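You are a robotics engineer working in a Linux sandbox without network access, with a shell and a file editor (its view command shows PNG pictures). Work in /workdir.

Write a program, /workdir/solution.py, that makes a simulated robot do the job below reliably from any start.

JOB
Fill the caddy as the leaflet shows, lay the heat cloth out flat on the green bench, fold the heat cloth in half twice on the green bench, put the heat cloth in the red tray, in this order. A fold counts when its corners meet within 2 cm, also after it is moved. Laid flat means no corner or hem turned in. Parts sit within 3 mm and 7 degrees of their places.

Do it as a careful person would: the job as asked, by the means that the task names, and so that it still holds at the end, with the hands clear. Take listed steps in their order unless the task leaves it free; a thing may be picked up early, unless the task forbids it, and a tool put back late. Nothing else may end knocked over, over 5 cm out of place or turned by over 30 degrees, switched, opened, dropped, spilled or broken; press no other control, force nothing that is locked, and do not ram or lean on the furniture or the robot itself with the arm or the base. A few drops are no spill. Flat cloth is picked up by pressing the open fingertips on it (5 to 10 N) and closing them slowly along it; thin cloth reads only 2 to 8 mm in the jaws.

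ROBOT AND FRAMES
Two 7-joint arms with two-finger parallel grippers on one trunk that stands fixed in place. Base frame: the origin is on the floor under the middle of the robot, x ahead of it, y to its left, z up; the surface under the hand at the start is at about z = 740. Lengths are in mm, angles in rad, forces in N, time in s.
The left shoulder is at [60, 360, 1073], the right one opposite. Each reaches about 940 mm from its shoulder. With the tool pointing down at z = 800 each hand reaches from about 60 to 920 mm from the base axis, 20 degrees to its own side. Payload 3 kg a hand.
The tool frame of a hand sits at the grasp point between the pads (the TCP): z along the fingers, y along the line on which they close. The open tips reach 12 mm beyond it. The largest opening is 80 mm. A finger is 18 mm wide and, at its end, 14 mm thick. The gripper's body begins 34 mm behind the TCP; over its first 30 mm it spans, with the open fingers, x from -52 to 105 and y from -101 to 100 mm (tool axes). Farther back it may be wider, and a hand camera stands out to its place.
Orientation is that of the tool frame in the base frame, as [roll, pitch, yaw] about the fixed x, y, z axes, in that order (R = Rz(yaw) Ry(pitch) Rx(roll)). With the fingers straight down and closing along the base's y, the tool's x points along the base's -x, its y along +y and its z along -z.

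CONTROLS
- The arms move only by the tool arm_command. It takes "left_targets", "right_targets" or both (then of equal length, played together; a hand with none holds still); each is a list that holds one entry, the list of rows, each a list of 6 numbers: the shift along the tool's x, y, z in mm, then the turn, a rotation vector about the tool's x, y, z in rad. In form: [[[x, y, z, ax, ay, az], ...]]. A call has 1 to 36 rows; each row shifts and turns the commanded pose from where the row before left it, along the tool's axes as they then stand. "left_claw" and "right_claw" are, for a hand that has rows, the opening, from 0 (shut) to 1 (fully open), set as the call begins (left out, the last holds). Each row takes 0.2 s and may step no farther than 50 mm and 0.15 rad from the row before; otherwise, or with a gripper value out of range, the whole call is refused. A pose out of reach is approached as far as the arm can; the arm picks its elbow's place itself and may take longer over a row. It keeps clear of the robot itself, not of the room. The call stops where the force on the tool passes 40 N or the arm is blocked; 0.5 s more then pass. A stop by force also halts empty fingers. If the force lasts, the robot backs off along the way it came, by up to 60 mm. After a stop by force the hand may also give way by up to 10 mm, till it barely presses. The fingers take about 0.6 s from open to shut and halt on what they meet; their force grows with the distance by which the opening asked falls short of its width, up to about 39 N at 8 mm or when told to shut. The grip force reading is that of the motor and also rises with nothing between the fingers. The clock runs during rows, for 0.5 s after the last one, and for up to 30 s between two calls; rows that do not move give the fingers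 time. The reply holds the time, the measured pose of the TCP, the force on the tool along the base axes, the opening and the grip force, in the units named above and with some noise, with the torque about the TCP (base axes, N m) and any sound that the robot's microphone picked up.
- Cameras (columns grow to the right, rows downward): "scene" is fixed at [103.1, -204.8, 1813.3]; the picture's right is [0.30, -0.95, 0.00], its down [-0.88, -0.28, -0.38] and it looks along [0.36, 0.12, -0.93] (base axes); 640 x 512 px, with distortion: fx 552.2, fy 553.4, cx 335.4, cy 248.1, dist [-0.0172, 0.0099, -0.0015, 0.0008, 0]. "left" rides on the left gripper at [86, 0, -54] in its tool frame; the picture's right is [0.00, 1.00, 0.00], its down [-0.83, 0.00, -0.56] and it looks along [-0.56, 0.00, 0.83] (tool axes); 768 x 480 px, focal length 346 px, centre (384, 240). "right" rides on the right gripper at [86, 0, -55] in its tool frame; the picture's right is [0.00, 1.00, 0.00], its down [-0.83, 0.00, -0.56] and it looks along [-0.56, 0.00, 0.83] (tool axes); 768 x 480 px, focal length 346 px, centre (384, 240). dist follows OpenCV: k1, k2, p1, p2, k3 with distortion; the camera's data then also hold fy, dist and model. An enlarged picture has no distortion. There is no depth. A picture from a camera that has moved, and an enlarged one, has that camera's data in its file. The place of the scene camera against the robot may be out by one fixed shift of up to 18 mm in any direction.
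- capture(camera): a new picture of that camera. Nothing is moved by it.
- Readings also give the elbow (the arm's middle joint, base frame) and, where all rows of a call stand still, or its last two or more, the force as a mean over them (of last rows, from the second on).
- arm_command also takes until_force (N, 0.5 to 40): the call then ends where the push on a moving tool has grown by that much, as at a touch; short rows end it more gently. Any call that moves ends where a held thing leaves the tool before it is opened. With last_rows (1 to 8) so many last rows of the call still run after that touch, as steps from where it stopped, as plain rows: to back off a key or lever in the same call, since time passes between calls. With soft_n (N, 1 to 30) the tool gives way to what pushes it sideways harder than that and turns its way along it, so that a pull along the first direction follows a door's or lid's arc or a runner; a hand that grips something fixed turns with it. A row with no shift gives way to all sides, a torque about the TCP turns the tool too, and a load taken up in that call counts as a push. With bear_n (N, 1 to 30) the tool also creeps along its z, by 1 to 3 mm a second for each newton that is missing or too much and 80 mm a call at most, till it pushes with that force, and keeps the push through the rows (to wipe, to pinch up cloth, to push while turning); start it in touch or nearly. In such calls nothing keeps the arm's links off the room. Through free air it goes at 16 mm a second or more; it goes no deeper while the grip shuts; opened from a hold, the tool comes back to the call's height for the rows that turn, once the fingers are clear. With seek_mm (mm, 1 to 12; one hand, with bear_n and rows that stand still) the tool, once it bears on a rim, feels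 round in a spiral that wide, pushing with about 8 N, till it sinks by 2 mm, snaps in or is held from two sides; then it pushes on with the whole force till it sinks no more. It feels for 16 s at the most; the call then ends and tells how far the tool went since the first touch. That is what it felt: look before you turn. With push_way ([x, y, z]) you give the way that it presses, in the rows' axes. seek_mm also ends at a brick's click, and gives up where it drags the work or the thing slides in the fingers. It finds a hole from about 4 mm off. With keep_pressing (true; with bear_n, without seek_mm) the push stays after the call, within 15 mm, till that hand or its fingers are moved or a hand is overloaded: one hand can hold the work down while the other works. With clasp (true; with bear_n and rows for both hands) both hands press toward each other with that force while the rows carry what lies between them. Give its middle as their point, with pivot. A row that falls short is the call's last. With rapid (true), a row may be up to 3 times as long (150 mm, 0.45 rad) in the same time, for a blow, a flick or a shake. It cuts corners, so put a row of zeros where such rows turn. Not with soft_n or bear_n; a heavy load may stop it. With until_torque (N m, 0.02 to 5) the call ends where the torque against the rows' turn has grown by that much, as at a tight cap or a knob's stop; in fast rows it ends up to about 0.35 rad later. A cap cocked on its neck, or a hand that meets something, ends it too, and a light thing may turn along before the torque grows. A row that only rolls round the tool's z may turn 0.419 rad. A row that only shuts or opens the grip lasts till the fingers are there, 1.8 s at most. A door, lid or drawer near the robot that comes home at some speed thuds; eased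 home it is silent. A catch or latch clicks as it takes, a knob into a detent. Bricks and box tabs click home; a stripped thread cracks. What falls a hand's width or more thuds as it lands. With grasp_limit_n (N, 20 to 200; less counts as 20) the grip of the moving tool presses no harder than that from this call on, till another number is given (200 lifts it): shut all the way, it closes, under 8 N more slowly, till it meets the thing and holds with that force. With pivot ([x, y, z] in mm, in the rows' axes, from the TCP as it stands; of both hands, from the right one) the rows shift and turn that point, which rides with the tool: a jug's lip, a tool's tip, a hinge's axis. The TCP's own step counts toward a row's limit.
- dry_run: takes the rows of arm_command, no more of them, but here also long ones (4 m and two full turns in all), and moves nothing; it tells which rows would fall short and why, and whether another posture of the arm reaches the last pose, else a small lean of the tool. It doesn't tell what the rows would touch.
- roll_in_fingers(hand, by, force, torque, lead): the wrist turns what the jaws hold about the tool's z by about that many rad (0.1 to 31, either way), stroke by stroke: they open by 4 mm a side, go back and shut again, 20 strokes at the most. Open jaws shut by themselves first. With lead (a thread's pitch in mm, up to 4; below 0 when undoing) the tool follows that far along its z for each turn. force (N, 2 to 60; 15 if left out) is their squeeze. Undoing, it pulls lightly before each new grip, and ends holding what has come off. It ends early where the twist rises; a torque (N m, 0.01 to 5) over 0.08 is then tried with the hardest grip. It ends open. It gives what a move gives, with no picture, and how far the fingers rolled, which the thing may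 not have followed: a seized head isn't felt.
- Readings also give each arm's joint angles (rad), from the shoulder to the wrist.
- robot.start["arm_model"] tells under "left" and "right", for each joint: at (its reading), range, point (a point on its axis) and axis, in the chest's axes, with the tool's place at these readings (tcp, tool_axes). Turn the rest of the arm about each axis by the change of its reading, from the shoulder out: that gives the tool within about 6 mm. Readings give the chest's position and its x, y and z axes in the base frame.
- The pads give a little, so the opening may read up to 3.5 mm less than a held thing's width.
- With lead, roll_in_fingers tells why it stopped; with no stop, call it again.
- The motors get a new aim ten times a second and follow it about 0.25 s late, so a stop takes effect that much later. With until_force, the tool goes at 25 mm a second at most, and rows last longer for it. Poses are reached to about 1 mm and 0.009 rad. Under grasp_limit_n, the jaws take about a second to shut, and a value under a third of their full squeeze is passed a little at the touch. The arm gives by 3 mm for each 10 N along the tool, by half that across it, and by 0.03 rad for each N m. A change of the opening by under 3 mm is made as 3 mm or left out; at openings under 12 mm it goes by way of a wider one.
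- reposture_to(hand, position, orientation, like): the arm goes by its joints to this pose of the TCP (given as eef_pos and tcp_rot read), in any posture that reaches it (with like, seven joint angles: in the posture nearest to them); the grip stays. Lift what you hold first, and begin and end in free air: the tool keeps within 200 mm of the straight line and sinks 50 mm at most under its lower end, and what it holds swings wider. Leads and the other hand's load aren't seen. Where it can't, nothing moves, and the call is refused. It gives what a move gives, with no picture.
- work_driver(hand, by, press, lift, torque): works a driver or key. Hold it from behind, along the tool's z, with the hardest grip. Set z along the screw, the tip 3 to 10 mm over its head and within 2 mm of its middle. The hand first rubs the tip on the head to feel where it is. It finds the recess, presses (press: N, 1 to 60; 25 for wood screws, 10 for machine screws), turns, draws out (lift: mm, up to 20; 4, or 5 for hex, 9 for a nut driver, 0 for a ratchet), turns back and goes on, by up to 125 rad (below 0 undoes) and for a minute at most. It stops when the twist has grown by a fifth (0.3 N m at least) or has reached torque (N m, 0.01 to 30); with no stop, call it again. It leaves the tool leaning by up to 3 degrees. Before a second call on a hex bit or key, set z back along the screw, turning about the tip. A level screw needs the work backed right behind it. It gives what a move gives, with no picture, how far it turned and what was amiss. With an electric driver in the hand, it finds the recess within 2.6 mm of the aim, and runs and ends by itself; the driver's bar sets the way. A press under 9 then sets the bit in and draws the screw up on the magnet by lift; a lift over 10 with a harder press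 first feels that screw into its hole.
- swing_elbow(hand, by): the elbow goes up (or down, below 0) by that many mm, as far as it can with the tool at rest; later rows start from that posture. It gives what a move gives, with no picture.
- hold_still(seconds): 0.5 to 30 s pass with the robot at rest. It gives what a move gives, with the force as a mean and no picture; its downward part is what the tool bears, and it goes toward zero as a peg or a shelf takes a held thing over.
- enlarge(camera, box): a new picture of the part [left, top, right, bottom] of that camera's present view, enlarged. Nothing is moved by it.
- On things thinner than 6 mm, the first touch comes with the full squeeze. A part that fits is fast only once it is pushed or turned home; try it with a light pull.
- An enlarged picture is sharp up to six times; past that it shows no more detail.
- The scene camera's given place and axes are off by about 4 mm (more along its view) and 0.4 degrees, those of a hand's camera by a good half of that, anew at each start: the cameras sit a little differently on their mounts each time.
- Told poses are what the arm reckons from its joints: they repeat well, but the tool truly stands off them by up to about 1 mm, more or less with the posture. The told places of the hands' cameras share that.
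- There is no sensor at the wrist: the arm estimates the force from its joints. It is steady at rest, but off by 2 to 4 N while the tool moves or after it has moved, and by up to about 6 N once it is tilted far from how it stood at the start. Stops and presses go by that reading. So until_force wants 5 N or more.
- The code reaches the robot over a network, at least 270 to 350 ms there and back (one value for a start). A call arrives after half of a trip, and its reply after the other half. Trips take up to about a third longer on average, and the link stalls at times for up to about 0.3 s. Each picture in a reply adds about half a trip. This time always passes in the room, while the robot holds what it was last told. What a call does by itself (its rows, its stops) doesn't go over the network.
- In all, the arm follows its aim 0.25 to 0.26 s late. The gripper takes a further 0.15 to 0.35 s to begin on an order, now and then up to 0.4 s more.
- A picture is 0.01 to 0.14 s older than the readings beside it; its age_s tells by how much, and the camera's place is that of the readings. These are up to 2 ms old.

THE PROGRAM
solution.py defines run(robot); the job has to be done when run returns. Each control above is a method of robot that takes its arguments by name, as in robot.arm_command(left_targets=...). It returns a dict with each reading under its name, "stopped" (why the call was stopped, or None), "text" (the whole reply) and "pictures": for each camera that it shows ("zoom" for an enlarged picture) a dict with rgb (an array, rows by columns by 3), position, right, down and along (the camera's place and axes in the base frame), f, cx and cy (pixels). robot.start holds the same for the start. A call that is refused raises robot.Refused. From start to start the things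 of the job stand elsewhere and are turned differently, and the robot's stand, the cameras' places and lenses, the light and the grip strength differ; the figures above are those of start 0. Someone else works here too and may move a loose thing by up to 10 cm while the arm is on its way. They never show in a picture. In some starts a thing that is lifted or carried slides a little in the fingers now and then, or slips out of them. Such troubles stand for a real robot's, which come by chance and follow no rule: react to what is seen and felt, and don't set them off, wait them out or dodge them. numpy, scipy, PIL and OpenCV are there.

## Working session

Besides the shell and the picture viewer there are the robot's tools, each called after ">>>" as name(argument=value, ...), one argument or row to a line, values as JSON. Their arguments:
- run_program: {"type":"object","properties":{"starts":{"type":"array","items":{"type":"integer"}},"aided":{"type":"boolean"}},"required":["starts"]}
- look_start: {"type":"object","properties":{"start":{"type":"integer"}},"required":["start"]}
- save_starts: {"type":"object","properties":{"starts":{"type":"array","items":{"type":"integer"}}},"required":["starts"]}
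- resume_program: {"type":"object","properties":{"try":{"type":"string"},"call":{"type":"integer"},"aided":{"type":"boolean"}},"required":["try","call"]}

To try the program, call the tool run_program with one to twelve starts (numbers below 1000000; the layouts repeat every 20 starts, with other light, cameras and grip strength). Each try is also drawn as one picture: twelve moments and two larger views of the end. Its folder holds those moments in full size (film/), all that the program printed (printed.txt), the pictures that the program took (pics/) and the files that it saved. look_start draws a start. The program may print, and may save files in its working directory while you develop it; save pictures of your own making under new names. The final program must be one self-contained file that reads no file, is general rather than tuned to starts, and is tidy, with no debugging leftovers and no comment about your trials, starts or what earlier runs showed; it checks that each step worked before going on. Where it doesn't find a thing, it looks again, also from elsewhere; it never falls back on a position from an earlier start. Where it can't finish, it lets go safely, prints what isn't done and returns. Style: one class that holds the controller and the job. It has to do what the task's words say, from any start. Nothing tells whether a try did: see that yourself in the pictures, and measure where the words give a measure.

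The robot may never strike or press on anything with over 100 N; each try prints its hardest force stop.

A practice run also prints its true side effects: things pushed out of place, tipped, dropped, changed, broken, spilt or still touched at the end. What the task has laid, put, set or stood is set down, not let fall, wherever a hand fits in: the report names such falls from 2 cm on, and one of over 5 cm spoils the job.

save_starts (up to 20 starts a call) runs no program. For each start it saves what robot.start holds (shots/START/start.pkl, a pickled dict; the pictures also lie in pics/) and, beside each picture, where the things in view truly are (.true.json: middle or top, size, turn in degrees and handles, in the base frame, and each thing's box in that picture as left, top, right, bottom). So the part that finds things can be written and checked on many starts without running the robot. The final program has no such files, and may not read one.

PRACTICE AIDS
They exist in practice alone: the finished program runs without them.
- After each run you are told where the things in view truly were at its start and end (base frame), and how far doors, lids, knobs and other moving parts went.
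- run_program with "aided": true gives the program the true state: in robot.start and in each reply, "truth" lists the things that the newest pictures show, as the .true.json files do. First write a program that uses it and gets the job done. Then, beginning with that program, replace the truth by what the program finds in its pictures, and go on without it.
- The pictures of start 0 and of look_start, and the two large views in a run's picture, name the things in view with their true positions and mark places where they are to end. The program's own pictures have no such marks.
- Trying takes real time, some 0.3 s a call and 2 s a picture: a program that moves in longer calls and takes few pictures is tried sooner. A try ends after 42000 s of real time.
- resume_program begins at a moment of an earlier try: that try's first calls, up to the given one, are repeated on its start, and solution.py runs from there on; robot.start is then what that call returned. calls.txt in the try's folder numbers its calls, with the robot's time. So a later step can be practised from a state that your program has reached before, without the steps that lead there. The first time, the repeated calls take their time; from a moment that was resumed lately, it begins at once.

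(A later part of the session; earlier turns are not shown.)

```bash
cd /workdir && ls -l --time-style=full-iso runs/140_start*/log.txt | awk '{print $7,$9}' | cut -c1-8,19- | tr '\n' ' '; echo; for s in 283 295 260 256 273; do echo == $s; sed -n '/QUARTER\|quarter to/,$p' runs/140_start$s/log.txt | grep -v "ELBOW\|ragged\|swing\|swung" | head -9 | sed 's/; the commanded pose is now the measured one//; s/  */ /g' | cut -c1-200; done; grep -h "rubstop" runs/140_start*/log.txt | cut -d' ' -f2- | sed 's/row [0-9]*//' | sort | uniq -c | cut -c1-150; grep -h "passed its limit" runs/140_start*/log.txt | cut -c1-300
```

```text
15:54:09 runs/140_start250/log.txt 15:46:36 runs/140_start254/log.txt 15:52:08 runs/140_start256/log.txt 15:59:44 runs/140_start260/log.txt 15:53:09 runs/140_start263/log.txt 15:54:55 runs/140_start267/log.txt 15:52:42 runs/140_start273/log.txt 15:55:22 runs/140_start275/log.txt 15:48:05 runs/140_start280/log.txt 15:52:45 runs/140_start283/log.txt 15:53:03 runs/140_start287/log.txt 15:51:35 runs/140_start295/log.txt 
== 283
[647] quarter to [518.12 -71.51 -70. ] [557.8 -77.09 754.53 176.03 -22. 0. ] [ 219.55 71.69 1016.05 90. 23. 0. ] {0, 3}
[661] pinch [('right', (757.0), 3.9, 29.1)]
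[668] soft 5.9 4.6
[699] stack 60 45 [-25 0 -8 -27] [-121 0 2 9] [0 0 1 0] 130 130 5.0
[713] move (['stopped in row 5 (right hand): the held thing left the tool'], [('right', ([ 542., -123., 824., 20., 23., -0.]), ([ 501., -12., 1016., 20., 23., 0.]))])
[744] stack 160 45 [ 82 0 -7 -23] [-94 0 -6 -36] [0 0 1 4] 125 125 3.9
[787] stack 110 45 [ 91 0 -6 -26] [-87 0 -6 -37] [0 0 1 2] 127 127 3.9
[830] stack 60 45 [ 91 0 -7 -27] [-87 0 -7 -36] [0 0 1 1] 128 128 3.9
[874] stack 160 45 [ 91 0 -7 -26] [-87 0 -7 -35] [0 0 1 0] 128 128 3.9
== 295
[682] quarter to [ 522.95 -119.49 -60. ] [ 509.71 -136.64 755.18 107.66 -11. 0. ] [ 220. 3.71 1014.95 90. 34. 0. ] {2, 3}
[700] pinch [('right', (756.5), 4.0, 37.0)]
[708] soft 5.5 6.9
[731] move (['stopped in row 10 (right hand): the held thing left the tool'], [('right', ([294., -30., 766., 90., 34., 0.]), ([545., 4., 766., 90., 34., 0.]))])
[739] stack 60 45 [ 17 0 38 102] [40 0 3 35] [-695 -698 -694 -694] 108 108 4.8
[782] stack 160 45 [ 17 0 38 102] [40 0 3 35] [-695 -698 -694 -694] 108 108 4.8
[825] stack 110 45 [ 17 0 38 102] [40 0 3 35] [-695 -698 -694 -694] 108 108 4.8
[867] stack 60 45 [ 17 0 38 102] [40 0 3 35] [-695 -698 -694 -694] 108 108 4.8
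[910] stack 160 45 [ 17 0 38 102] [40 0 3 35] [-695 -698 -694 -694] 108 108 4.8
== 260
[1187] quarter to [ 519.01 -221.51 -70. ] [569.78 -47.57 755.18 201.47 -11. 0. ] [ 220. -76.29 1014.95 90. 34. 0. ] {0, 3}
[1200] pinch [('right', (756.7), 4.2, 27.3)]
[1212] soft 5.9 3.8
[1235] move (['stopped in row 10 (right hand): the held thing left the tool'], [('right', ([ 283., -147., 766., 90., 34., 0.]), ([545., -76., 766., 90., 34., 0.]))])
[1245] stack 160 45 [ 0 0 -3 -5] [0 0 1 3] [ 0 2 2 13] 14 6 4.8
[1288] stack 110 45 [-121 0 5 87] [30 0 20 35] [-728 -737 -740 -737] 208 208 4.2
[1330] stack 60 45 [-121 0 5 87] [30 0 20 35] [-728 -737 -740 -737] 208 208 4.2
[1376] stack 160 45 [-121 0 5 87] [30 0 20 35] [-728 -737 -740 -737] 208 208 4.2
[1419] stack 110 45 [-121 0 5 87] [30 0 20 35] [-728 -737 -740 -737] 208 208 4.2
== 256
[585] quarter to [ 619.01 -125.51 -70. ] [404.67 -77.1 754.53 184.47 22. 0. ] [ 260. 8.31 1016.05 90. -23. 0. ] {0, 3}
[599] pinch [('right', (757.3), 3.9, 29.2)]
[607] soft 5.5 4.9
[626] move (['stopped in row 11 (right hand): the held thing left the tool'], [('right', ([391., 9., 767., 90., -23., 0.]), ([645., 8., 767., 90., -23., 0.]))])
[636] stack 0 -45 [ 1 0 -3 -11] [0 0 3 7] [0 2 5 5] 14 14 4.4
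[676] stack 0 -45 [-1 0 0 -7] [ 2 0 -2 4] [0 1 5 5] 10 10 4.4
[716] stack 0 -45 [ -7 0 -5 -49] [ 2 0 -24 -59] [ 0 1 4 36] 84 76 3.9
[757] stack 0 -45 [ -6 0 -9 -129] [ 3 0 -37 -70] [ 0 1 10 18] 147 146 3.9
[797] stack 0 -45 [ -6 0 -9 -141] [ 3 0 -36 -85] [ 0 1 8 19] 166 165 3.9
== 273
[718] quarter to [ 519.01 -206.51 -70. ] [ 409.85 -201.89 755.18 25.87 -11. 0. ] [ 220. -61.29 1014.95 90. 34. 0. ] {1, 2}
[731] pinch [('right', (757.6), 4.2, 24.5)]
[738] soft 6.1 4.6
[770] stack 110 45 [-5 0 17 11] [ 2 0 -11 -12] [0 0 1 5] 25 25 5.7
[814] stack 60 45 [-5 0 15 8] [ 1 0 -8 -11] [0 1 3 5] 22 22 5.2
[833] move (['stopped in row 10 (right hand): the held thing left the tool'], [('right', ([ 279., -191., 1015., 76., 34., 0.]), ([ 220., -201., 1015., 90., 34., 0.]))])
[858] stack 160 45 [-225 0 -7 -38] [-101 0 21 31] [0 1 0 0] 249 249 4.4
[902] stack 110 45 [-188 0 -53 -60] [-138 0 35 4] [0 1 0 0] 234 234 4.4
[945] stack 60 45 [-187 0 -59 -63] [-138 0 35 4] [0 1 0 5] 232 232 4.4
     46 rubstop None
[657] grip ('stopped in row 1 (right hand): the force on the tool passed its limit at 59 N (the readings are from after the stop); the commanded pose is now the measured one', [('left', ([390.9,  68.5, 753.7]), ([-1. ,  0. ,  2.4]), 16.5), ('right', ([ 422.7, -233.1,  753.7]), ([ 1.4,  1.2, -0.4]), 
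[537] grip ('stopped in row 1 (right hand): the force on the tool passed its limit at 58 N (the readings are from after the stop); the commanded pose is now the measured one', [('right', ([343.5, -78.6, 754.1]), ([-0.9,  1.2,  0. ]), 35.0), ('left', ([630.9,  12.8, 754.6]), ([ 0.9, -0.2,  1.6]), 34.
[532] grip ('stopped in row 1 (right hand): the force on the tool passed its limit at 60 N (the readings are from after the stop); the commanded pose is now the measured one', [('left', ([290.7, -52.2, 753.5]), ([ 0.1, -1. ,  1.9]), 16.1), ('right', ([ 394.5, -336.2,  753.8]), ([0. , 1.1, 0.4]), 16.
[495] grip ('stopped in row 3 (left hand): the force on the tool passed its limit at 44 N (the readings are from after the stop); the commanded pose is now the measured one', [('left', ([374.3, 203.7, 806. ]), ([ 1.6,  3.2, -0.6]), 17.6)])
```

```bash
cd /workdir && cat src/50_caddy.py; grep -v "ELBOW\|swing\|swung" runs/140_start287/log.txt | sed 's/; the commanded pose is now the measured one//; s/  */ /g' | cut -c1-170 | head -70
```

```text
    # ------------------------------------------------------------ filling the caddy

    def survey(self, shift=0.0):
        """Views of the whole work area, with the bench, the leaflet, the tray and the caddy found in them."""
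        views = [self.look_from((x - shift / 2, y + shift), 1230, pitch) for x, y, pitch in (
            (450, -20, 34), (450, 250, 34), (450, 520, 34), (570, 540, 15), (570, 300, 15), (570, 60, 15))]
        self.cameras['left'].cast = colour_cast(views)
        for view in views:
            view.cast = self.cameras['left'].cast
        self.bench = find_bench(views)
        self.leaflet = find_leaflet(views, self.bench)
        self.tray = find_tray(views, self.bench)
        self.parking['right'][1] = max(self.tray[1] - 60, -480)
        self.caddy, _ = find_caddy(views, self.bench, (220, -250), (900, 720))
        cells = grid((200, -300), (900, 700), 10).reshape(-1, 2)
        self.covered = cells[blend(views, 'bench', at(cells, BENCH))[0] < 0.3]
        return views

    def calibrate_camera(self):
        """Use the caddy as a target, to learn how the left camera truly sits on its mount."""
        views = []
        for yaw, side, height in ((0, -90, 1040), (0, 50, 930), (-90, 0, 930), (-180, 0, 930)):
            self.reach('left', tool_pose(placed((-25, side), (*self.caddy[:2], yaw)), height, yaw), 930, opening=80)
            views.append(self.look('left', at(self.caddy, CADDY_TOP), 90))
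        fit = calibrate(views, self.caddy)
        if fit is None:
            return None
        self.cameras['left'].error, self.caddy = fit
        return dot_colours(views, self.caddy)

    def room_at(self, cells):
        """How far places are from the caddy, the leaflet and the tray."""
        return np.min([gap(box(self.caddy, np.negative(CADDY_HALF), CADDY_HALF), cells),
                       gap(box(self.leaflet, (0, -210), (193, 210)), cells),
                       gap(box(self.tray, (-115, -115), (115, 115)), cells)], 0)

    def find_loose(self, views, names):
        """Find the named parts where they stand on the bench."""
        cells = grid((200, -400), (900, 720), 2.5).reshape(-1, 2)
        cells = cells[(gap(self.bench, cells) < 0) & (self.room_at(cells) > 8)]
        for view in views:
            mount(view, self.cameras['left'].error)
        self.loose = [Record(name=name, pose=pose, sure=score > 0.5 and not self.failed_at(pose))
                      for name in dict.fromkeys(names)
                      for pose, score in find_parts(views, name, cells, names.count(name)) if score > 0.28]

    def failed_at(self, pose):
        """Whether a close look or a grip has already failed at about this place or tool pose."""
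        return any(len(other) == len(pose) and norm((other - pose)[[0, 1, *range(3, len(pose))]]) < 30 for other in self.failures)

    def hole_pose(self, hole):
        return np.append(placed(hole, self.caddy), self.caddy[2])

    def fill_caddy(self):
        """Tubes by the dots at their holes, then the candles, the block and the glue."""
        for shift in (0, 50, -50):
            views = self.survey(shift)
            colours = self.calibrate_camera()
            if colours:
                break
        else:
            raise Unfinished('the caddy was not found')
        places = dict(zip(colours, TUBE_HOLES))
        waiting = [Record(name=name, hole=hole, step=step, failures=0) for name, hole, step in zip(
            TUBE_COLOURS + ('candle', 'candle', 'block', 'glue'),
            [places[colour] for colour in TUBE_COLOURS] + CANDLE_HOLES + [BLOCK_HOLE, GLUE_HOLE],
            (1, 1, 1, 1, 2, 2, 3, 4))]
        self.find_loose(views, [slot.name for slot in waiting])
        while waiting:
            slot = min(waiting, key=lambda slot: (slot.step, slot.failures // 3))
            if self.seat_part(slot):
                waiting.remove(slot)
                self.seated.append(slot)
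                waiting = waiting or self.empty_slots()
                if len(self.loose) >= len(waiting):
                    continue
            slot.failures += 1
            if slot.failures > 8:
                raise Unfinished(f'the {slot.name} part could not be put in the caddy')
            views = self.survey(40 * (slot.failures % 3 - 1))
            self.find_loose(views, [slot.name for slot in waiting])
            if slot in waiting and not any(part.sure for part in self.loose if part.name == slot.name):
                self.right_part(views, slot.name)

    def empty_slots(self):
        """Look down on the caddy, and give back the slots in which no part shows."""
        self.loose, empty = [], self.seated
        for shift in ((0, 0), (-50, 40), (-50, -40)):
            views = [self.look_from(self.caddy[:2] + shift, 1200, target=at(self.caddy, CADDY_TOP + 50), half=110)]
            empty = [slot for slot in empty if top_shows(views, slot.name, self.hole_pose(slot.hole), HOLE_FLOOR) < 0.3]
            if not empty:
                break
        self.seated = [slot for slot in self.seated if slot not in empty]
        return empty

    def seat_part(self, slot):
        """Take a part to its hole, by way of a free spot on the bench if one grip will not do."""
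        parts = [part for part in self.loose if part.name == slot.name]
        if not parts:
            return False
        part = max(parts, key=lambda part: (
            part.sure, clearance(tool_pose(part.pose, 810), 30, self.obstacles(part))[0]))
        plan = self.plan_transfer(part, self.hole_pose(slot.hole), HOLE_FLOOR)
        if plan is None and self.move_aside(part):
            plan = self.plan_transfer(part, self.hole_pose(slot.hole), HOLE_FLOOR)
        if not (plan and self.pick_part(part, plan)):
            return False
        if self.insert_part(part, plan, slot.hole):
            return True
        if self.holds(part):
            self.set_down(part, plan.place[4])
        return False

    def free_spots(self):
        """Poses on the bench, in easy reach and clear of everything, turned as the caddy is; the best first."""
        cells = grid((250, -200), (750, 700), 20).reshape(-1, 2)
        cells = cells[np.abs(norm(cells - SHOULDERS['left'][:2]) - 480) < 100]
        room = np.minimum(KDTree(np.vstack([self.obstacles()[:, :2], self.covered])).query(cells)[0],
                          -gap(self.bench, cells))
        order = np.argsort(0.05 * norm(cells - self.caddy[:2]) - np.minimum(room, 140))
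        return at(cells[order[room[order] >= min(room.max(), 70)]], self.caddy[2])

    def plan_transfer(self, part, goal, floor):
        """The best way to take a part to a goal that the arm can follow, or None."""
        for plan in plan_transfers(part.name, part.pose, goal, floor, self.obstacles(part)):
            path = np.vstack([self.way('left', self.pose('left'), plan.pick, 930),
                              self.way('left', plan.pick, plan.place, plan.carry)])
            if self.can_follow({'left': path}):
                return plan
        return None

    def move_aside(self, part):
        """Stand a part on a free spot."""
        plan = self.plan_transfer(part, self.free_spots()[0], BENCH)
        return bool(plan) and self.pick_part(part, plan) and self.set_down(part, plan.place[4])

    def pick_part(self, part, plan):
        """Look closely at a standing part and grip it."""
        kind = PARTS[part.name]
        above = raised(plan.pick, max(895, BENCH + kind.height + 65))
        for stand in (above, within_reach('left', above[None] + (0, 0, 30, np.sign(-40 - above[3]) * 50, 0, 0))[0]):
            self.reach('left', stand, 930, 2 * kind.radius + 14)
            pose, sure = fit_part(self.look('left', at(part.pose, BENCH + kind.height / 2), 70), part.name, part.pose)
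            self.note('fit', part.name, pose, sure)
            if sure > 0.52:
                yaw = plan.pick[3] + (wrap(pose[2] - plan.pick[3], 90) if kind.square else 0)
                grip = tool_pose(pose[:2] + heading(yaw) * plan.shift, plan.pick[2], yaw, plan.pick[4])
                return self.move({'left': raised(grip, above[2] - 10)}) and self.take(part, grip, at(pose, BENCH))
        self.failures.append(part.pose)
        return False

    def take(self, part, grip, foot):
        """Come down on a part and grip it. Notes where its foot then is in the tool's frame."""
        opening = self.width('left')
        if not self.move({'left': grip}, step=22, rest=1):
            return False
        self.grip(['left'], 0)
        if not self.holds(part):
            self.grip(['left'], opening)
            return False
        tcp, turn = self.tool('left')
        part.foot = turn.inv().apply(foot - tcp) * (1, 0, 1)
        self.held, self.loose = part, [other for other in self.loose if other is not part]
        return True

    def holds(self, part):
        return abs(self.width('left') - 2 * PARTS[part.name].radius + 1) < 3

    def foot(self, part):
        """Where the foot of the held part is."""
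        tcp, turn = self.tool('left')
        return tcp + turn.apply(part.foot)

    def carry(self, part, place, height, pose):
        """Bring the held part over a place. False if it is no longer in the fingers."""
        goal = pose_with(part.foot, at(place, height), pose)
        self.travel('left', goal, goal[2] - height + CARRY)
        return self.holds(part)

    def lower(self, part, place, height, pose):
        """Lower the foot of the held part toward a place and height, till it touches."""
        self.move({'left': pose_with(part.foot, at(place, height), pose)}, step=5, until_force=6)
        self.note('depth', self.foot(part)[2], self.force('left'), self.width('left'))

    def let_go(self, middle):
        """Open the fingers a little, bring them over the part's middle so that they cannot catch it, and rise."""
        self.grip(['left'], self.width('left') + 5)
        pose = np.r_[middle[:2], self.pose('left')[2:]]
        self.move({'left': [pose, pose + (0, 0, 24, 0, 0, 0)]}, step=8)
        self.move({'left': raised(pose, 930)}, step=22)

    def set_down(self, part, pitch, lying=None):
        """Put the held part on a free spot of the bench, with the hand at a pitch.

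        A part that lies, at the given angle to the hand, is laid so that it can be stood up from there.
        """
        def options():
            for spot in self.free_spots()[:60:3]:
                height = pose_with(part.foot, at(spot, BENCH), tool_pose(spot, 0, 0, pitch))[2]
                poses, room, cost = grip_options(part.name, spot, height, pitch, 0, 40, points)
                twist = np.abs(poses[:, 3] - bearing(spot[:2] - SHOULDERS['left'][:2]) + 75)
                order = np.argsort(cost - np.minimum(room, 30) + 0.05 * twist)
                for pose in poses[order[room[order] > 8]][::1 if PARTS[part.name].square else 4][:6]:
                    if lying is None or any(plan.upright for plan in plan_rightings(
                            part.name, np.append(spot[:2], wrap(pose[3] + lying)), points, [0])):
                        if self.can_follow({'left': self.way('left', now, pose, height - BENCH + CARRY)}):
                            yield spot, pose

        points, now = self.obstacles(), self.pose('left')
        spot, pose = next(options(), (self.free_spots()[0], now))
        if not self.carry(part, spot, BENCH + 30, pose):
            return False
        self.lower(part, spot, BENCH - 10, pose)
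        part.pose, part.sure = np.append(self.foot(part)[:2], spot[2]), True
        self.let_go(self.pose('left'))
        if lying is None and abs(pose[4] - pitch) < 5:
            self.loose.append(part)
        return True

    def right_part(self, views, name):
        """Look for a part that lies on the bench, and stand it up."""
        doubtful = [part for part in self.loose if part.name == name]
        self.loose = [part for part in self.loose if part.name != name]
        cells = grid((200, -120), (900, 720), 3)
        allowed = (gap(self.bench, cells) < 0) & (self.room_at(cells) > 3) & ~heap(views, cells)
        for part in self.loose:
            allowed &= (norm(cells - part.pose[:2]) > 25) | (not part.sure)
        for _ in range(3):
            part = Record(name=name, pose=find_lying(views, name, cells, allowed)[0])
            allowed &= norm(cells - part.pose[:2]) > 45
            for _ in range(4):
                part.pose = self.inspect_lying(name, part.pose)
                if part.pose is None:
                    break
                if self.handle_lying(part):
                    return
        self.loose += doubtful

    def inspect_lying(self, name, rough):
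        """The pose of a lying part from close above, or None if it is not there."""
        yaw = bearing(rough[:2] - SHOULDERS['left'][:2])
        try:
            view = self.look_from(rough, 1100, yaw=yaw, target=at(rough, BENCH), half=110)
        except Unfinished:
            return None
        cells = grid(rough[:2] - 100, rough[:2] + 100, 1.5)
        pose, score = find_lying([view], name, cells, (self.room_at(cells) > 3) & ~heap([view], cells))
        self.note('lying', name, pose, score)
        return top_forward(view, name, pose) if score > 0.38 else None

    def handle_lying(self, part):
        """Stand a lying part up (then True), or else make room around it."""
        for plan in plan_rightings(part.name, part.pose, self.obstacles()):
            if not self.failed_at(plan.pick) and self.can_follow({'left': self.way('left', self.pose('left'), plan.pick, 960)}):
                self.note('righting', plan)
                if (self.travel('left', raised(plan.pick, 900), 960, plan.opening)
                        and self.take(part, plan.pick, plan.foot)):
                    return self.set_down(part, plan.pitch, None if plan.upright else -plan.turn) and plan.upright
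                self.failures.append(plan.pick)
                self.reset_posture('left')
                return False
        near = [other for other in self.loose if norm(other.pose[:2] - part.pose[:2]) < 150]
        if near:
            self.move_aside(min(near, key=lambda other: norm(other.pose[:2] - part.pose[:2])))
        return False

    def refit_caddy(self, part):
        """Measure the caddy again, with a part in the hand. False if it was not where it had been."""
        def view_of(half):
            view = self.look('left', at(self.caddy, CADDY_TOP), half)
            hide(view, self.foot(part) + list(product((-17, 17), (-17, 17), (-15, PARTS[part.name].height))))
            return view

        view = view_of(100)
        for slot in self.seated:
            hide(view, part_points(slot.name, self.hole_pose(slot.hole), HOLE_FLOOR))
        pose, share = fit_outline([view], caddy_outline, self.caddy, (6, 4, 2, 1.2), True)
        self.note('caddy', pose - self.caddy, share)
        if share > 0.55:
            self.caddy = pose
            return True
        self.move({'left': within_reach('left', raised([self.pose('left')], 1120))}, rest=1)
        self.caddy, _ = find_caddy([view_of(500)], self.bench, self.caddy[:2] - 240, self.caddy[:2] + 240)
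        return False

    def insert_part(self, part, plan, hole):
        """Carry the held part over its hole, aim, and lower it till it stands in it."""
        planned = self.caddy[2]
        for _ in range(3):
            back = heading(plan.place[3]) * min(plan.place[4], 0) * 4  # keeps the caddy in view
            if not self.carry(part, self.hole_pose(hole)[:2] + back, CARRY, plan.place):
                return False
            if self.refit_caddy(part):
                break
        else:
            return False
        pose = plan.place + (0, 0, 0, wrap(self.caddy[2] - planned), 0, 0)
        place = self.hole_pose(hole)
        if not (self.move({'left': [pose_with(part.foot, at(place, height), pose)
                                    for height in (CARRY, CADDY_TOP + 30)]}, step=22)
                and self.move({'left': pose_with(part.foot, at(place, CADDY_TOP + 18), pose)}, step=6, rest=1)):
            return False
        middle = self.pose('left')
        for seek in (3, 6, 0):
            self.lower(part, place, HOLE_FLOOR + (plan.drop or -5), pose)
            held = self.holds(part)
            if not held or self.foot(part)[2] < CADDY_TOP - 6:
                self.let_go(middle)
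                return held or self.is_seated(part.name, hole)
            if seek:
                down = orientation(pose).inv().apply(-UP).tolist()
                self.grip(['left'], 0, rows=3, bear_n=8, seek_mm=seek, push_way=down)
                place = self.foot(part)
        return False

    def is_seated(self, name, hole):
        """Whether the hand's camera, from where it is, shows the part standing on the hole's floor."""
        pose = self.hole_pose(hole)
        view = self.look('left', at(pose, HOLE_FLOOR + PARTS[name].height / 2), 80)
        fit, sure = fit_part(view, name, pose, HOLE_FLOOR)
        self.note('seated', name, fit - pose, sure)
        return sure > 0.45 and norm(fit[:2] - pose[:2]) < 3
[59] fit red [592.58 286.17 0. ] 1.0
[67] caddy [0.14 0.56 0.01] 1.0
[74] depth 748.0 [0.9 0.8 0. ] 22.1
[83] fit black [552.77 114.22 0. ] 0.91
[91] caddy [-0.31 -0.16 0.11] 0.76
[97] depth 795.5 [-0.6 0.3 0.9] 21.6
[115] depth 795.3 [ 0.3 -0.6 0. ] 21.4
[134] depth 795.3 [ 1. 1. -1.6] 21.4
[141] depth 739.6 [ 0.6 -0.3 1. ] 21.4
[189] fit black [329.19 1.38 0. ] 0.83
[198] caddy [-0.17 -0.45 0.07] 0.74
[203] depth 795.1 [-0.4 -0.5 0.8] 21.9
[221] depth 795.1 [ 0. -0.3 -0.3] 21.9
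[240] depth 794.8 [ 0.3 -0.9 1.4] 21.8
[247] depth 739.3 [ 0.4 -0.4 0.7] 21.8
[293] fit black [328.89 0.29 0. ] 0.83
[302] caddy [-0.03 -0.46 0.05] 0.76
[307] depth 795.5 [-0.1 0.2 0.5] 21.9
[326] depth 795.4 [0.3 0.2 2.1] 21.9
[340] grip ('stopped in row 3 (left hand): it sank and bears again, or is held from two sides', [('left', ([434.3, 193. , 863.3]), ([-0.4, 0.5, 0.3]), 21.9)])
[342] depth 773.81 [-0.2 0.1 0.1] 21.9
[348] depth 739.71 [-0.1 -0.8 0.7] 21.9
[396] fit blue [572.79 230.59 0. ] 0.72
[405] caddy [-0.36 -0.38 0.08] 0.9
[412] depth 747.8 [ 0.2 -1.4 1.2] 21.9
[420] fit green [483.95 375.77 0. ] 0.91
[429] caddy [-0.19 0.18 -0. ] 0.83
[436] depth 748.1 [1.1 0.6 1.1] 21.8
[445] fit black [327.83 1.18 0. ] 0.81
[454] caddy [0.49 0.22 0.02] 0.7
[461] depth 747.61 [1.5 0.1 1.4] 21.4
[472] fit candle [278.26 315.18 -0. ] 0.89
[482] caddy [-0.17 0.25 -0.07] 0.72
[488] depth 773.1 [ 0.8 0.3 -0.6] 17.6
[495] grip ('stopped in row 3 (left hand): the force on the tool passed its limit at 44 N (the readings are from after the stop)', [('left', ([374.3, 203.7, 806. ]), ([ 1
[497] depth 747.61 [ 1.3 2.5 -0.1] 17.6
[506] fit candle [422.65 359.78 -0. ] 1.0
[515] caddy [-1.18 1.37 -0.4 ] 0.73
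[523] depth 747.81 [1.5 0.8 1. ] 17.6
[534] fit block [616.89 76.3 82.69] 1.0
[543] caddy [-0.13 0.65 -0.17] 0.63
[549] depth 773.9 [-0.8 1.4 2.5] 25.3
[556] grip ('stopped in row 3 (left hand): it sank and bears again, or is held from two sides', [('left', ([405.7, 132.1, 794.7]), ([ 1.5, -0.8, 1.5]), 25.3)])
[558] depth 757.21 [ 1.7 -1.5 -1.7] 25.3
[568] fit glue [506.47 304.92 -0. ] 0.75
[577] caddy [-2.27 4.81 -0.06] 0.73
[583] depth 773.0 [ 1.1 -0.4 -0.4] 26.8
[604] depth 747.8 [2.1 1. 2.1] 26.8
[651] fit red [ 527.66 -267.05 -0. ] 0.1
[654] fit red [ 527.59 -269.1 0. ] 0.0
[685] lying red [649.12 292.95 293.92] 0.8
[689] lying red [649.01 293.11 294.08] 0.81
[693] lying red [649.09 293.01 294.31] 0.8
[696] lying red [649.23 292.93 294.06] 0.81
[701] lying red [648.96 293.13 294.25] 0.8
[705] lying red [649.04 292.51 294.15] 0.82
[708] lying red [648.93 292.84 294.03] 0.81
[712] lying red [649.18 293. 294.16] 0.78
[716] lying red [649.25 293.08 294.04] 0.78
[720] lying red [648.83 292.54 294.08] 0.83
[723] lying red [649.21 293.26 294.01] 0.78
[727] lying red [648.92 293.02 293.87] 0.82
[738] fit red [ 526.05 -268.15 0. ] 0.12
[741] fit red [ 523.91 -268.85 -0. ] 0.05
[773] lying red [648.95 292.99 294. ] 0.78
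[776] lying red [649.24 292.73 293.88] 0.8
[780] lying red [648.8 292.89 294.18] 0.81
[784] lying red [649. 293. 294.23] 0.79
[788] lying red [649.33 293.05 293.9 ] 0.79
[792] lying red [649.12 292.59 294.07] 0.8
```

```bash
cd /workdir; wc -l src/*.py src/final/* dev/hooks.py dev/run_*.py; cat build.sh; cat src/70_fold.py
```

```text
   501 src/10_vision.py
   166 src/20_hand.py
   234 src/30_cloth_vision.py
   383 src/35_cloth_plans.py
   182 src/40_control.py
   323 src/50_caddy.py
   288 src/60_cloth.py
   235 src/70_fold.py
    19 src/final/run.py
   112 dev/hooks.py
    16 dev/run_all.py
    12 dev/run_caddy.py
    20 dev/run_drop.py
     6 dev/run_fold.py
    22 dev/run_force.py
    17 dev/run_hang.py
    46 dev/run_lab.py
    37 dev/run_lab0.py
   104 dev/run_lab2.py
     4 dev/run_look.py
    66 dev/run_mid.py
    44 dev/run_relays.py
     1 dev/run_resume.py
    71 dev/run_rev.py
    17 dev/run_rub.py
    23 dev/run_slant.py
     8 dev/run_spread.py
    16 dev/run_sweep.py
    41 dev/run_sym.py
    90 dev/run_tent.py
    76 dev/run_wide.py
    11 dev/run_x.py
  3191 total
#!/bin/bash
# build.sh [dev-run-file]
cd /workdir
if [ -n "$1" ]; then cat src/*.py dev/hooks.py dev/$1.py > solution.py
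else cat src/*.py src/final/run.py | grep -vE '^\s*(self\.(note|show|stack|report)\(|save_state\(|cloth\.views = )' | sed 's/for attempt in range/for _ in range/' > solution.py; fi
python -m py_compile solution.py && wc -l solution.py

    # ------------------------------------------------------------ folding the cloth

    def lead(self, paths, step, rest):
        """Lead the held cloth along paths. False if it was lost or the way was barred.

        A light grip may be reported as lost while the cloth is still between the fingers; then the move goes on.
        """
        for _ in range(20):
            rows = self.steps(paths, step)
            if not all(map(self.has_cloth, paths)):
                break
            if self.move(paths, step=step, rest=rest):
                return True
            stop = re.search(r'row (\d+).*left the tool', self.readings['stopped'] or '')
            if not stop:
                break
            paths = dict(zip(paths, rows[min(int(stop[1]), len(rows) - 1):].swapaxes(0, 1)))
        return False

    def lay_folded(self, paths, legs):
        """Lead the held cloth along paths, in legs of (poses, step, rest). False if it was lost or the way was barred."""
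        first = 0
        for count, step, rest in legs:
            if not self.lead({hand: path[first:first + count] for hand, path in paths.items()}, step, rest):
                self.put_cloth_down()
                return False
            first += count
        return True

    def halve(self, cloth):
        """Make the first fold: lift the cloth by its middle line and lay the hanging halves down together.

        Gives the pose at which it was laid, which points at the crease. None if it failed.
        """
        hands = list(SHOULDERS)
        plan = self.approach(halving_plans(find_middles(cloth)[0], self.free_room, self.obstacles()))
        self.show(cloth, plan, 'HALVE')
        if plan is None:
            self.relay(cloth, find_holds(cloth))
            return None
        self.note('halve to', plan.place, self.mark('inner', plan.below))
        if len(self.pinch(plan.poses, dict.fromkeys(hands, 4))) < 2:
            self.undo_pinch(plan.poses, 45)
            self.rise(hands)
            self.move(plan.back)
            return None
        if not self.lay_folded(plan.paths, ((1, 15, 0), (2, 25, 4), (2, 35, 0), (2, 18, 0))):
            return None
        self.grip(hands, 30, rows=2)
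        self.move({hand: path[7] for hand, path in plan.paths.items()}, step=5)
        self.grip(hands, 0, rows=2)
        self.move({hand: path[8:] for hand, path in plan.paths.items()}, step=3)
        self.note('ironed', self.truth(), [self.width(h) for h in hands])
        self.release(hands, 14)
        return plan.place

    def quarter(self, cloth, crease):
        """Make the second fold, with one hand at the first crease, where a pinch takes both layers.

        The grip is light, so that the layers can settle on each other.
        It ends beside the tray's own place and points at it. Gives the plan, or None if it failed.
        """
        hands, front, (middle, inward) = ['right'], self.bench[:, 0].min(), side_toward(cloth, crease)
        narrow = front - STAND < 100
        tracks = drawing_tracks(front, narrow, self.tray_home, self.room_at)
        plan = self.approach(islice(quartering_plans(middle, inward, tracks, narrow, self.obstacles()), 60))
        self.show(cloth, plan, 'QUARTER')
        if plan is None:
            return None
        self.note('quarter to', plan.place, plan.poses['right'], plan.lay[0], self.mark('lower', plan.poses['right'][3] - plan.lay[0][3], plan))
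        for nearer, force in ((0, 7), (4, 9), (7, 7)):
            poses = {'right': plan.poses['right'] - np.r_[inward * nearer, 0, 0, 0, 0]}
            if self.pinch(poses, {'right': 10}, force) and 2.8 < self.width('right') < 6.5:
                break
            self.undo_pinch(poses, 42)
        else:
            self.rise(hands)
            return None
        for opening, rows in ((12, 2), (None, 4), (4.4, 4), (None, 5)):
            self.grip(hands, opening, rows=rows)
        self.note('soft', self.width('right'), self.readings['right_finger_force'])
        slants = self.slants(narrow) if plan.twist > 0 else [0] * 7
        if not (self.draw_over_edge(plan, slants) and self.lay_folded({'right': plan.bend}, [(5, 4, 3)])):
            return None
        self.release(hands, 18)
        self.note('quartered', self.truth())
        return plan

    def draw_over_edge(self, plan, slants):
        """Lift the held cloth and draw it over the bench's edge, at one slant after another till its corners meet.

        False if it was lost or the way was barred.
        """
        legs = ((2, 16, 0), (1, 25, 6), (4, 10, 0), (7, 14, 2), (4, 16, 0), (8, 14, 0))
        lift, way = plan.lift, -heading(plan.place[2])
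        for aside in slants:
            if not self.lay_folded({'right': np.vstack([lift, slanted(plan.lay, aside)])}, legs):
                return False
            self.stack(aside)
            ragged = self.see_corner(plan.place[:2] + way * 125, way, 'left')
            self.park('left')
            if self.enough(ragged):
                break
            lift = plan.relift
        return True

    def see_corner(self, place, way, hand):
        """How ragged a loose corner of the folded cloth is, from straight above."""
        view = self.look_from(place, 1230, 34, LOOKING[hand], at(place, BENCH), 105, hand)
        for thing in self.things():
            hide(view, thing)
        self.note('ragged', self.nv, place.round(), round(bearing(way)), raggedness(view, place, way))
        return raggedness(view, place, way)

    def see_folded(self, place, layers, most, stroke=True):
        """The cloth that lies at a pose in so many layers, or None if a loose corner is more ragged than the most.

        Loose corners that stand up are first stroked down.
        """
        cloth = self.see_cloth(place[:2])
        self.report(cloth, 2 * CLOTH / layers, place[2])
        if not is_oblong(cloth, 2 * CLOTH / layers):
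            return None
        corners = loose_corners(cloth, place[2])
        curls = [(tip, way) for tip, way in corners if stroke and height_near(cloth, tip - way * 14, 14, 85) > 9]
        for tip, way in curls:
            self.rub(cloth, stroking(Record(place=tip - way * 8, way=way, lack=12)) + (0, 0, layers - 1), way)
        if curls:
            return self.see_folded(place, layers, most, False)
        return cloth if all(self.see_corner(tip, way, self.viewer(place[:2])) < most for tip, way in corners) else None

    def stow(self, cloth, angle, twist):
        """Take the folded cloth by the fin at its closed corner, and draw it over the rim into the tray.

        First the tray is brought back, as far as it leaves room for the fingers.
        Gives the pose at which the cloth should then lie, which points at the closed corner.
        """
        corners = fit_quadrangle(cloth.outline)
        corner, outward = corners[(corners @ heading(angle)).argmax()], -side_toward(cloth, angle + twist)[1]
        angle = bearing(outward) - twist
        foot = corner - heading(angle - twist) * 19 - outward * 14
        self.note('fin', foot, 'corner', corner, 'angle', angle)
        self.slide_tray(np.clip(self.tray_home[1] + 128 - min(corner[1], foot[1] + 46 * outward[1]), 0, 52))
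        plan = self.approach(stowing_plans(foot, outward, angle, self.tray))
        self.show(cloth, plan, 'STOW')
        if plan is None:
            return np.append(cloth.centre, angle)
        pose, path = plan.poses['right'], plan.paths['right']
        if self.move({'right': pose + (0, 0, 25, 0, 0, 0)}, step=20) and self.move({'right': pose}, step=5, rest=2):
            for opening, back in ((24, 5), (13, 10)):
                self.move({'right': pose - np.r_[outward * back, 0, 0, 0, 0]}, step=3, opening=opening, rest=1)
            self.move({'right': plan.grip}, step=3, rest=1)
            self.shut(['right'])
            self.note('fin held', self.width('right'), self.truth())
        if self.has_cloth('right') and self.width('right') > 2.8:
            if self.move({'right': path[:-1]}, step=16) and self.has_cloth('right'):
                self.move({'right': path[-1]}, step=6, rest=1)
        self.note('drawn', self.width('right'), self.truth(), path[-1])
        end = self.pose('right')
        angle += end[3] - plan.grip[3]
        self.release(['right'], 18)
        return np.append(end[:2] - heading(angle) * 95, angle)

    def slide_tray(self, aside):
        """Push the tray with the open fingers, till it stands so far to the right of its own place.

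        They push its left wall, or, for a short way back, its right one from outside.
        """
        for _ in range(3):
            shift = turned(self.tray_home[:2] - (0, aside) - self.tray[:2], -self.tray[2])[1]
            if abs(shift) < 9:
                return
            way, wall = np.sign(shift), -113 if shift > 0 and self.tray[1] > self.tray_home[1] - 65 else 113
            start, end, clear = (tool_pose(placed((0, wall - 11 * way + y), self.tray), BENCH + 26, self.tray[2] + 90)
                                 for y in (-14 * way, shift, shift - 8 * way))
            self.park('left')
            self.reach('right', raised(start, 830), 950, 70)
            if self.move({'right': start}, step=5, until_force=10):
                self.move({'right': [end, clear]}, step=8)
            self.rise(['right'])
            self.see_tray()
            self.note('tray', self.tray, self.tray_home, aside)

    def make_room(self):
        """Slide the tray aside for a while, and choose where to spread the cloth."""
        self.slide_tray(90)
        self.square = work_square(self.free_room, self.obstacles())
        self.note('square', self.square, self.tray)

    def fold_and_stow(self, cloth):
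        """Fold the flat cloth twice and put it in the tray. False as soon as a step has gone wrong."""
        place = self.halve(cloth)
        if place is None:
            return False
        cloth = self.see_folded(place, 2, 26)
        plan = cloth and self.quarter(cloth, place[2])
        if plan:
            place = plan.place
            for moves in range(3):
                cloth = self.see_folded(place, 4, 24 if moves else 22, stroke=not moves)
                if cloth is None:
                    break
                if np.abs(turned(cloth.outline - self.tray[:2], -self.tray[2])).max() < 118:
                    return True
                if moves < 2:
                    place = self.stow(cloth, place[2], plan.twist)
        self.unfold(place, 20 if plan else 50)
        return False

    def tidy_cloth(self):
        """Spread the cloth, fold it twice and put it in the tray. After a mishap, spread it anew."""
        self.see_tray()
        for hand in SHOULDERS:
            self.align_camera(hand)
        self.see_tray()
        self.tray_home = self.tray
        self.make_room()
        for attempt in range(8):
            self.note('ATTEMPT', attempt)
            cloth = self.spread_cloth()
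            save_state(self)
            if self.fold_and_stow(cloth):
                return
        raise Unfinished('the cloth is not folded and in the tray')

    def clear_hands(self):
        """Set down whatever is still held, bring the tray back to its place, and take the hands away."""
        if self.square is not None:
            self.put_cloth_down()
            self.slide_tray(0)
        elif self.held and self.holds(self.held):
            self.set_down(self.held, self.pose('left')[4])
        for hand in SHOULDERS:
            self.park(hand)
```

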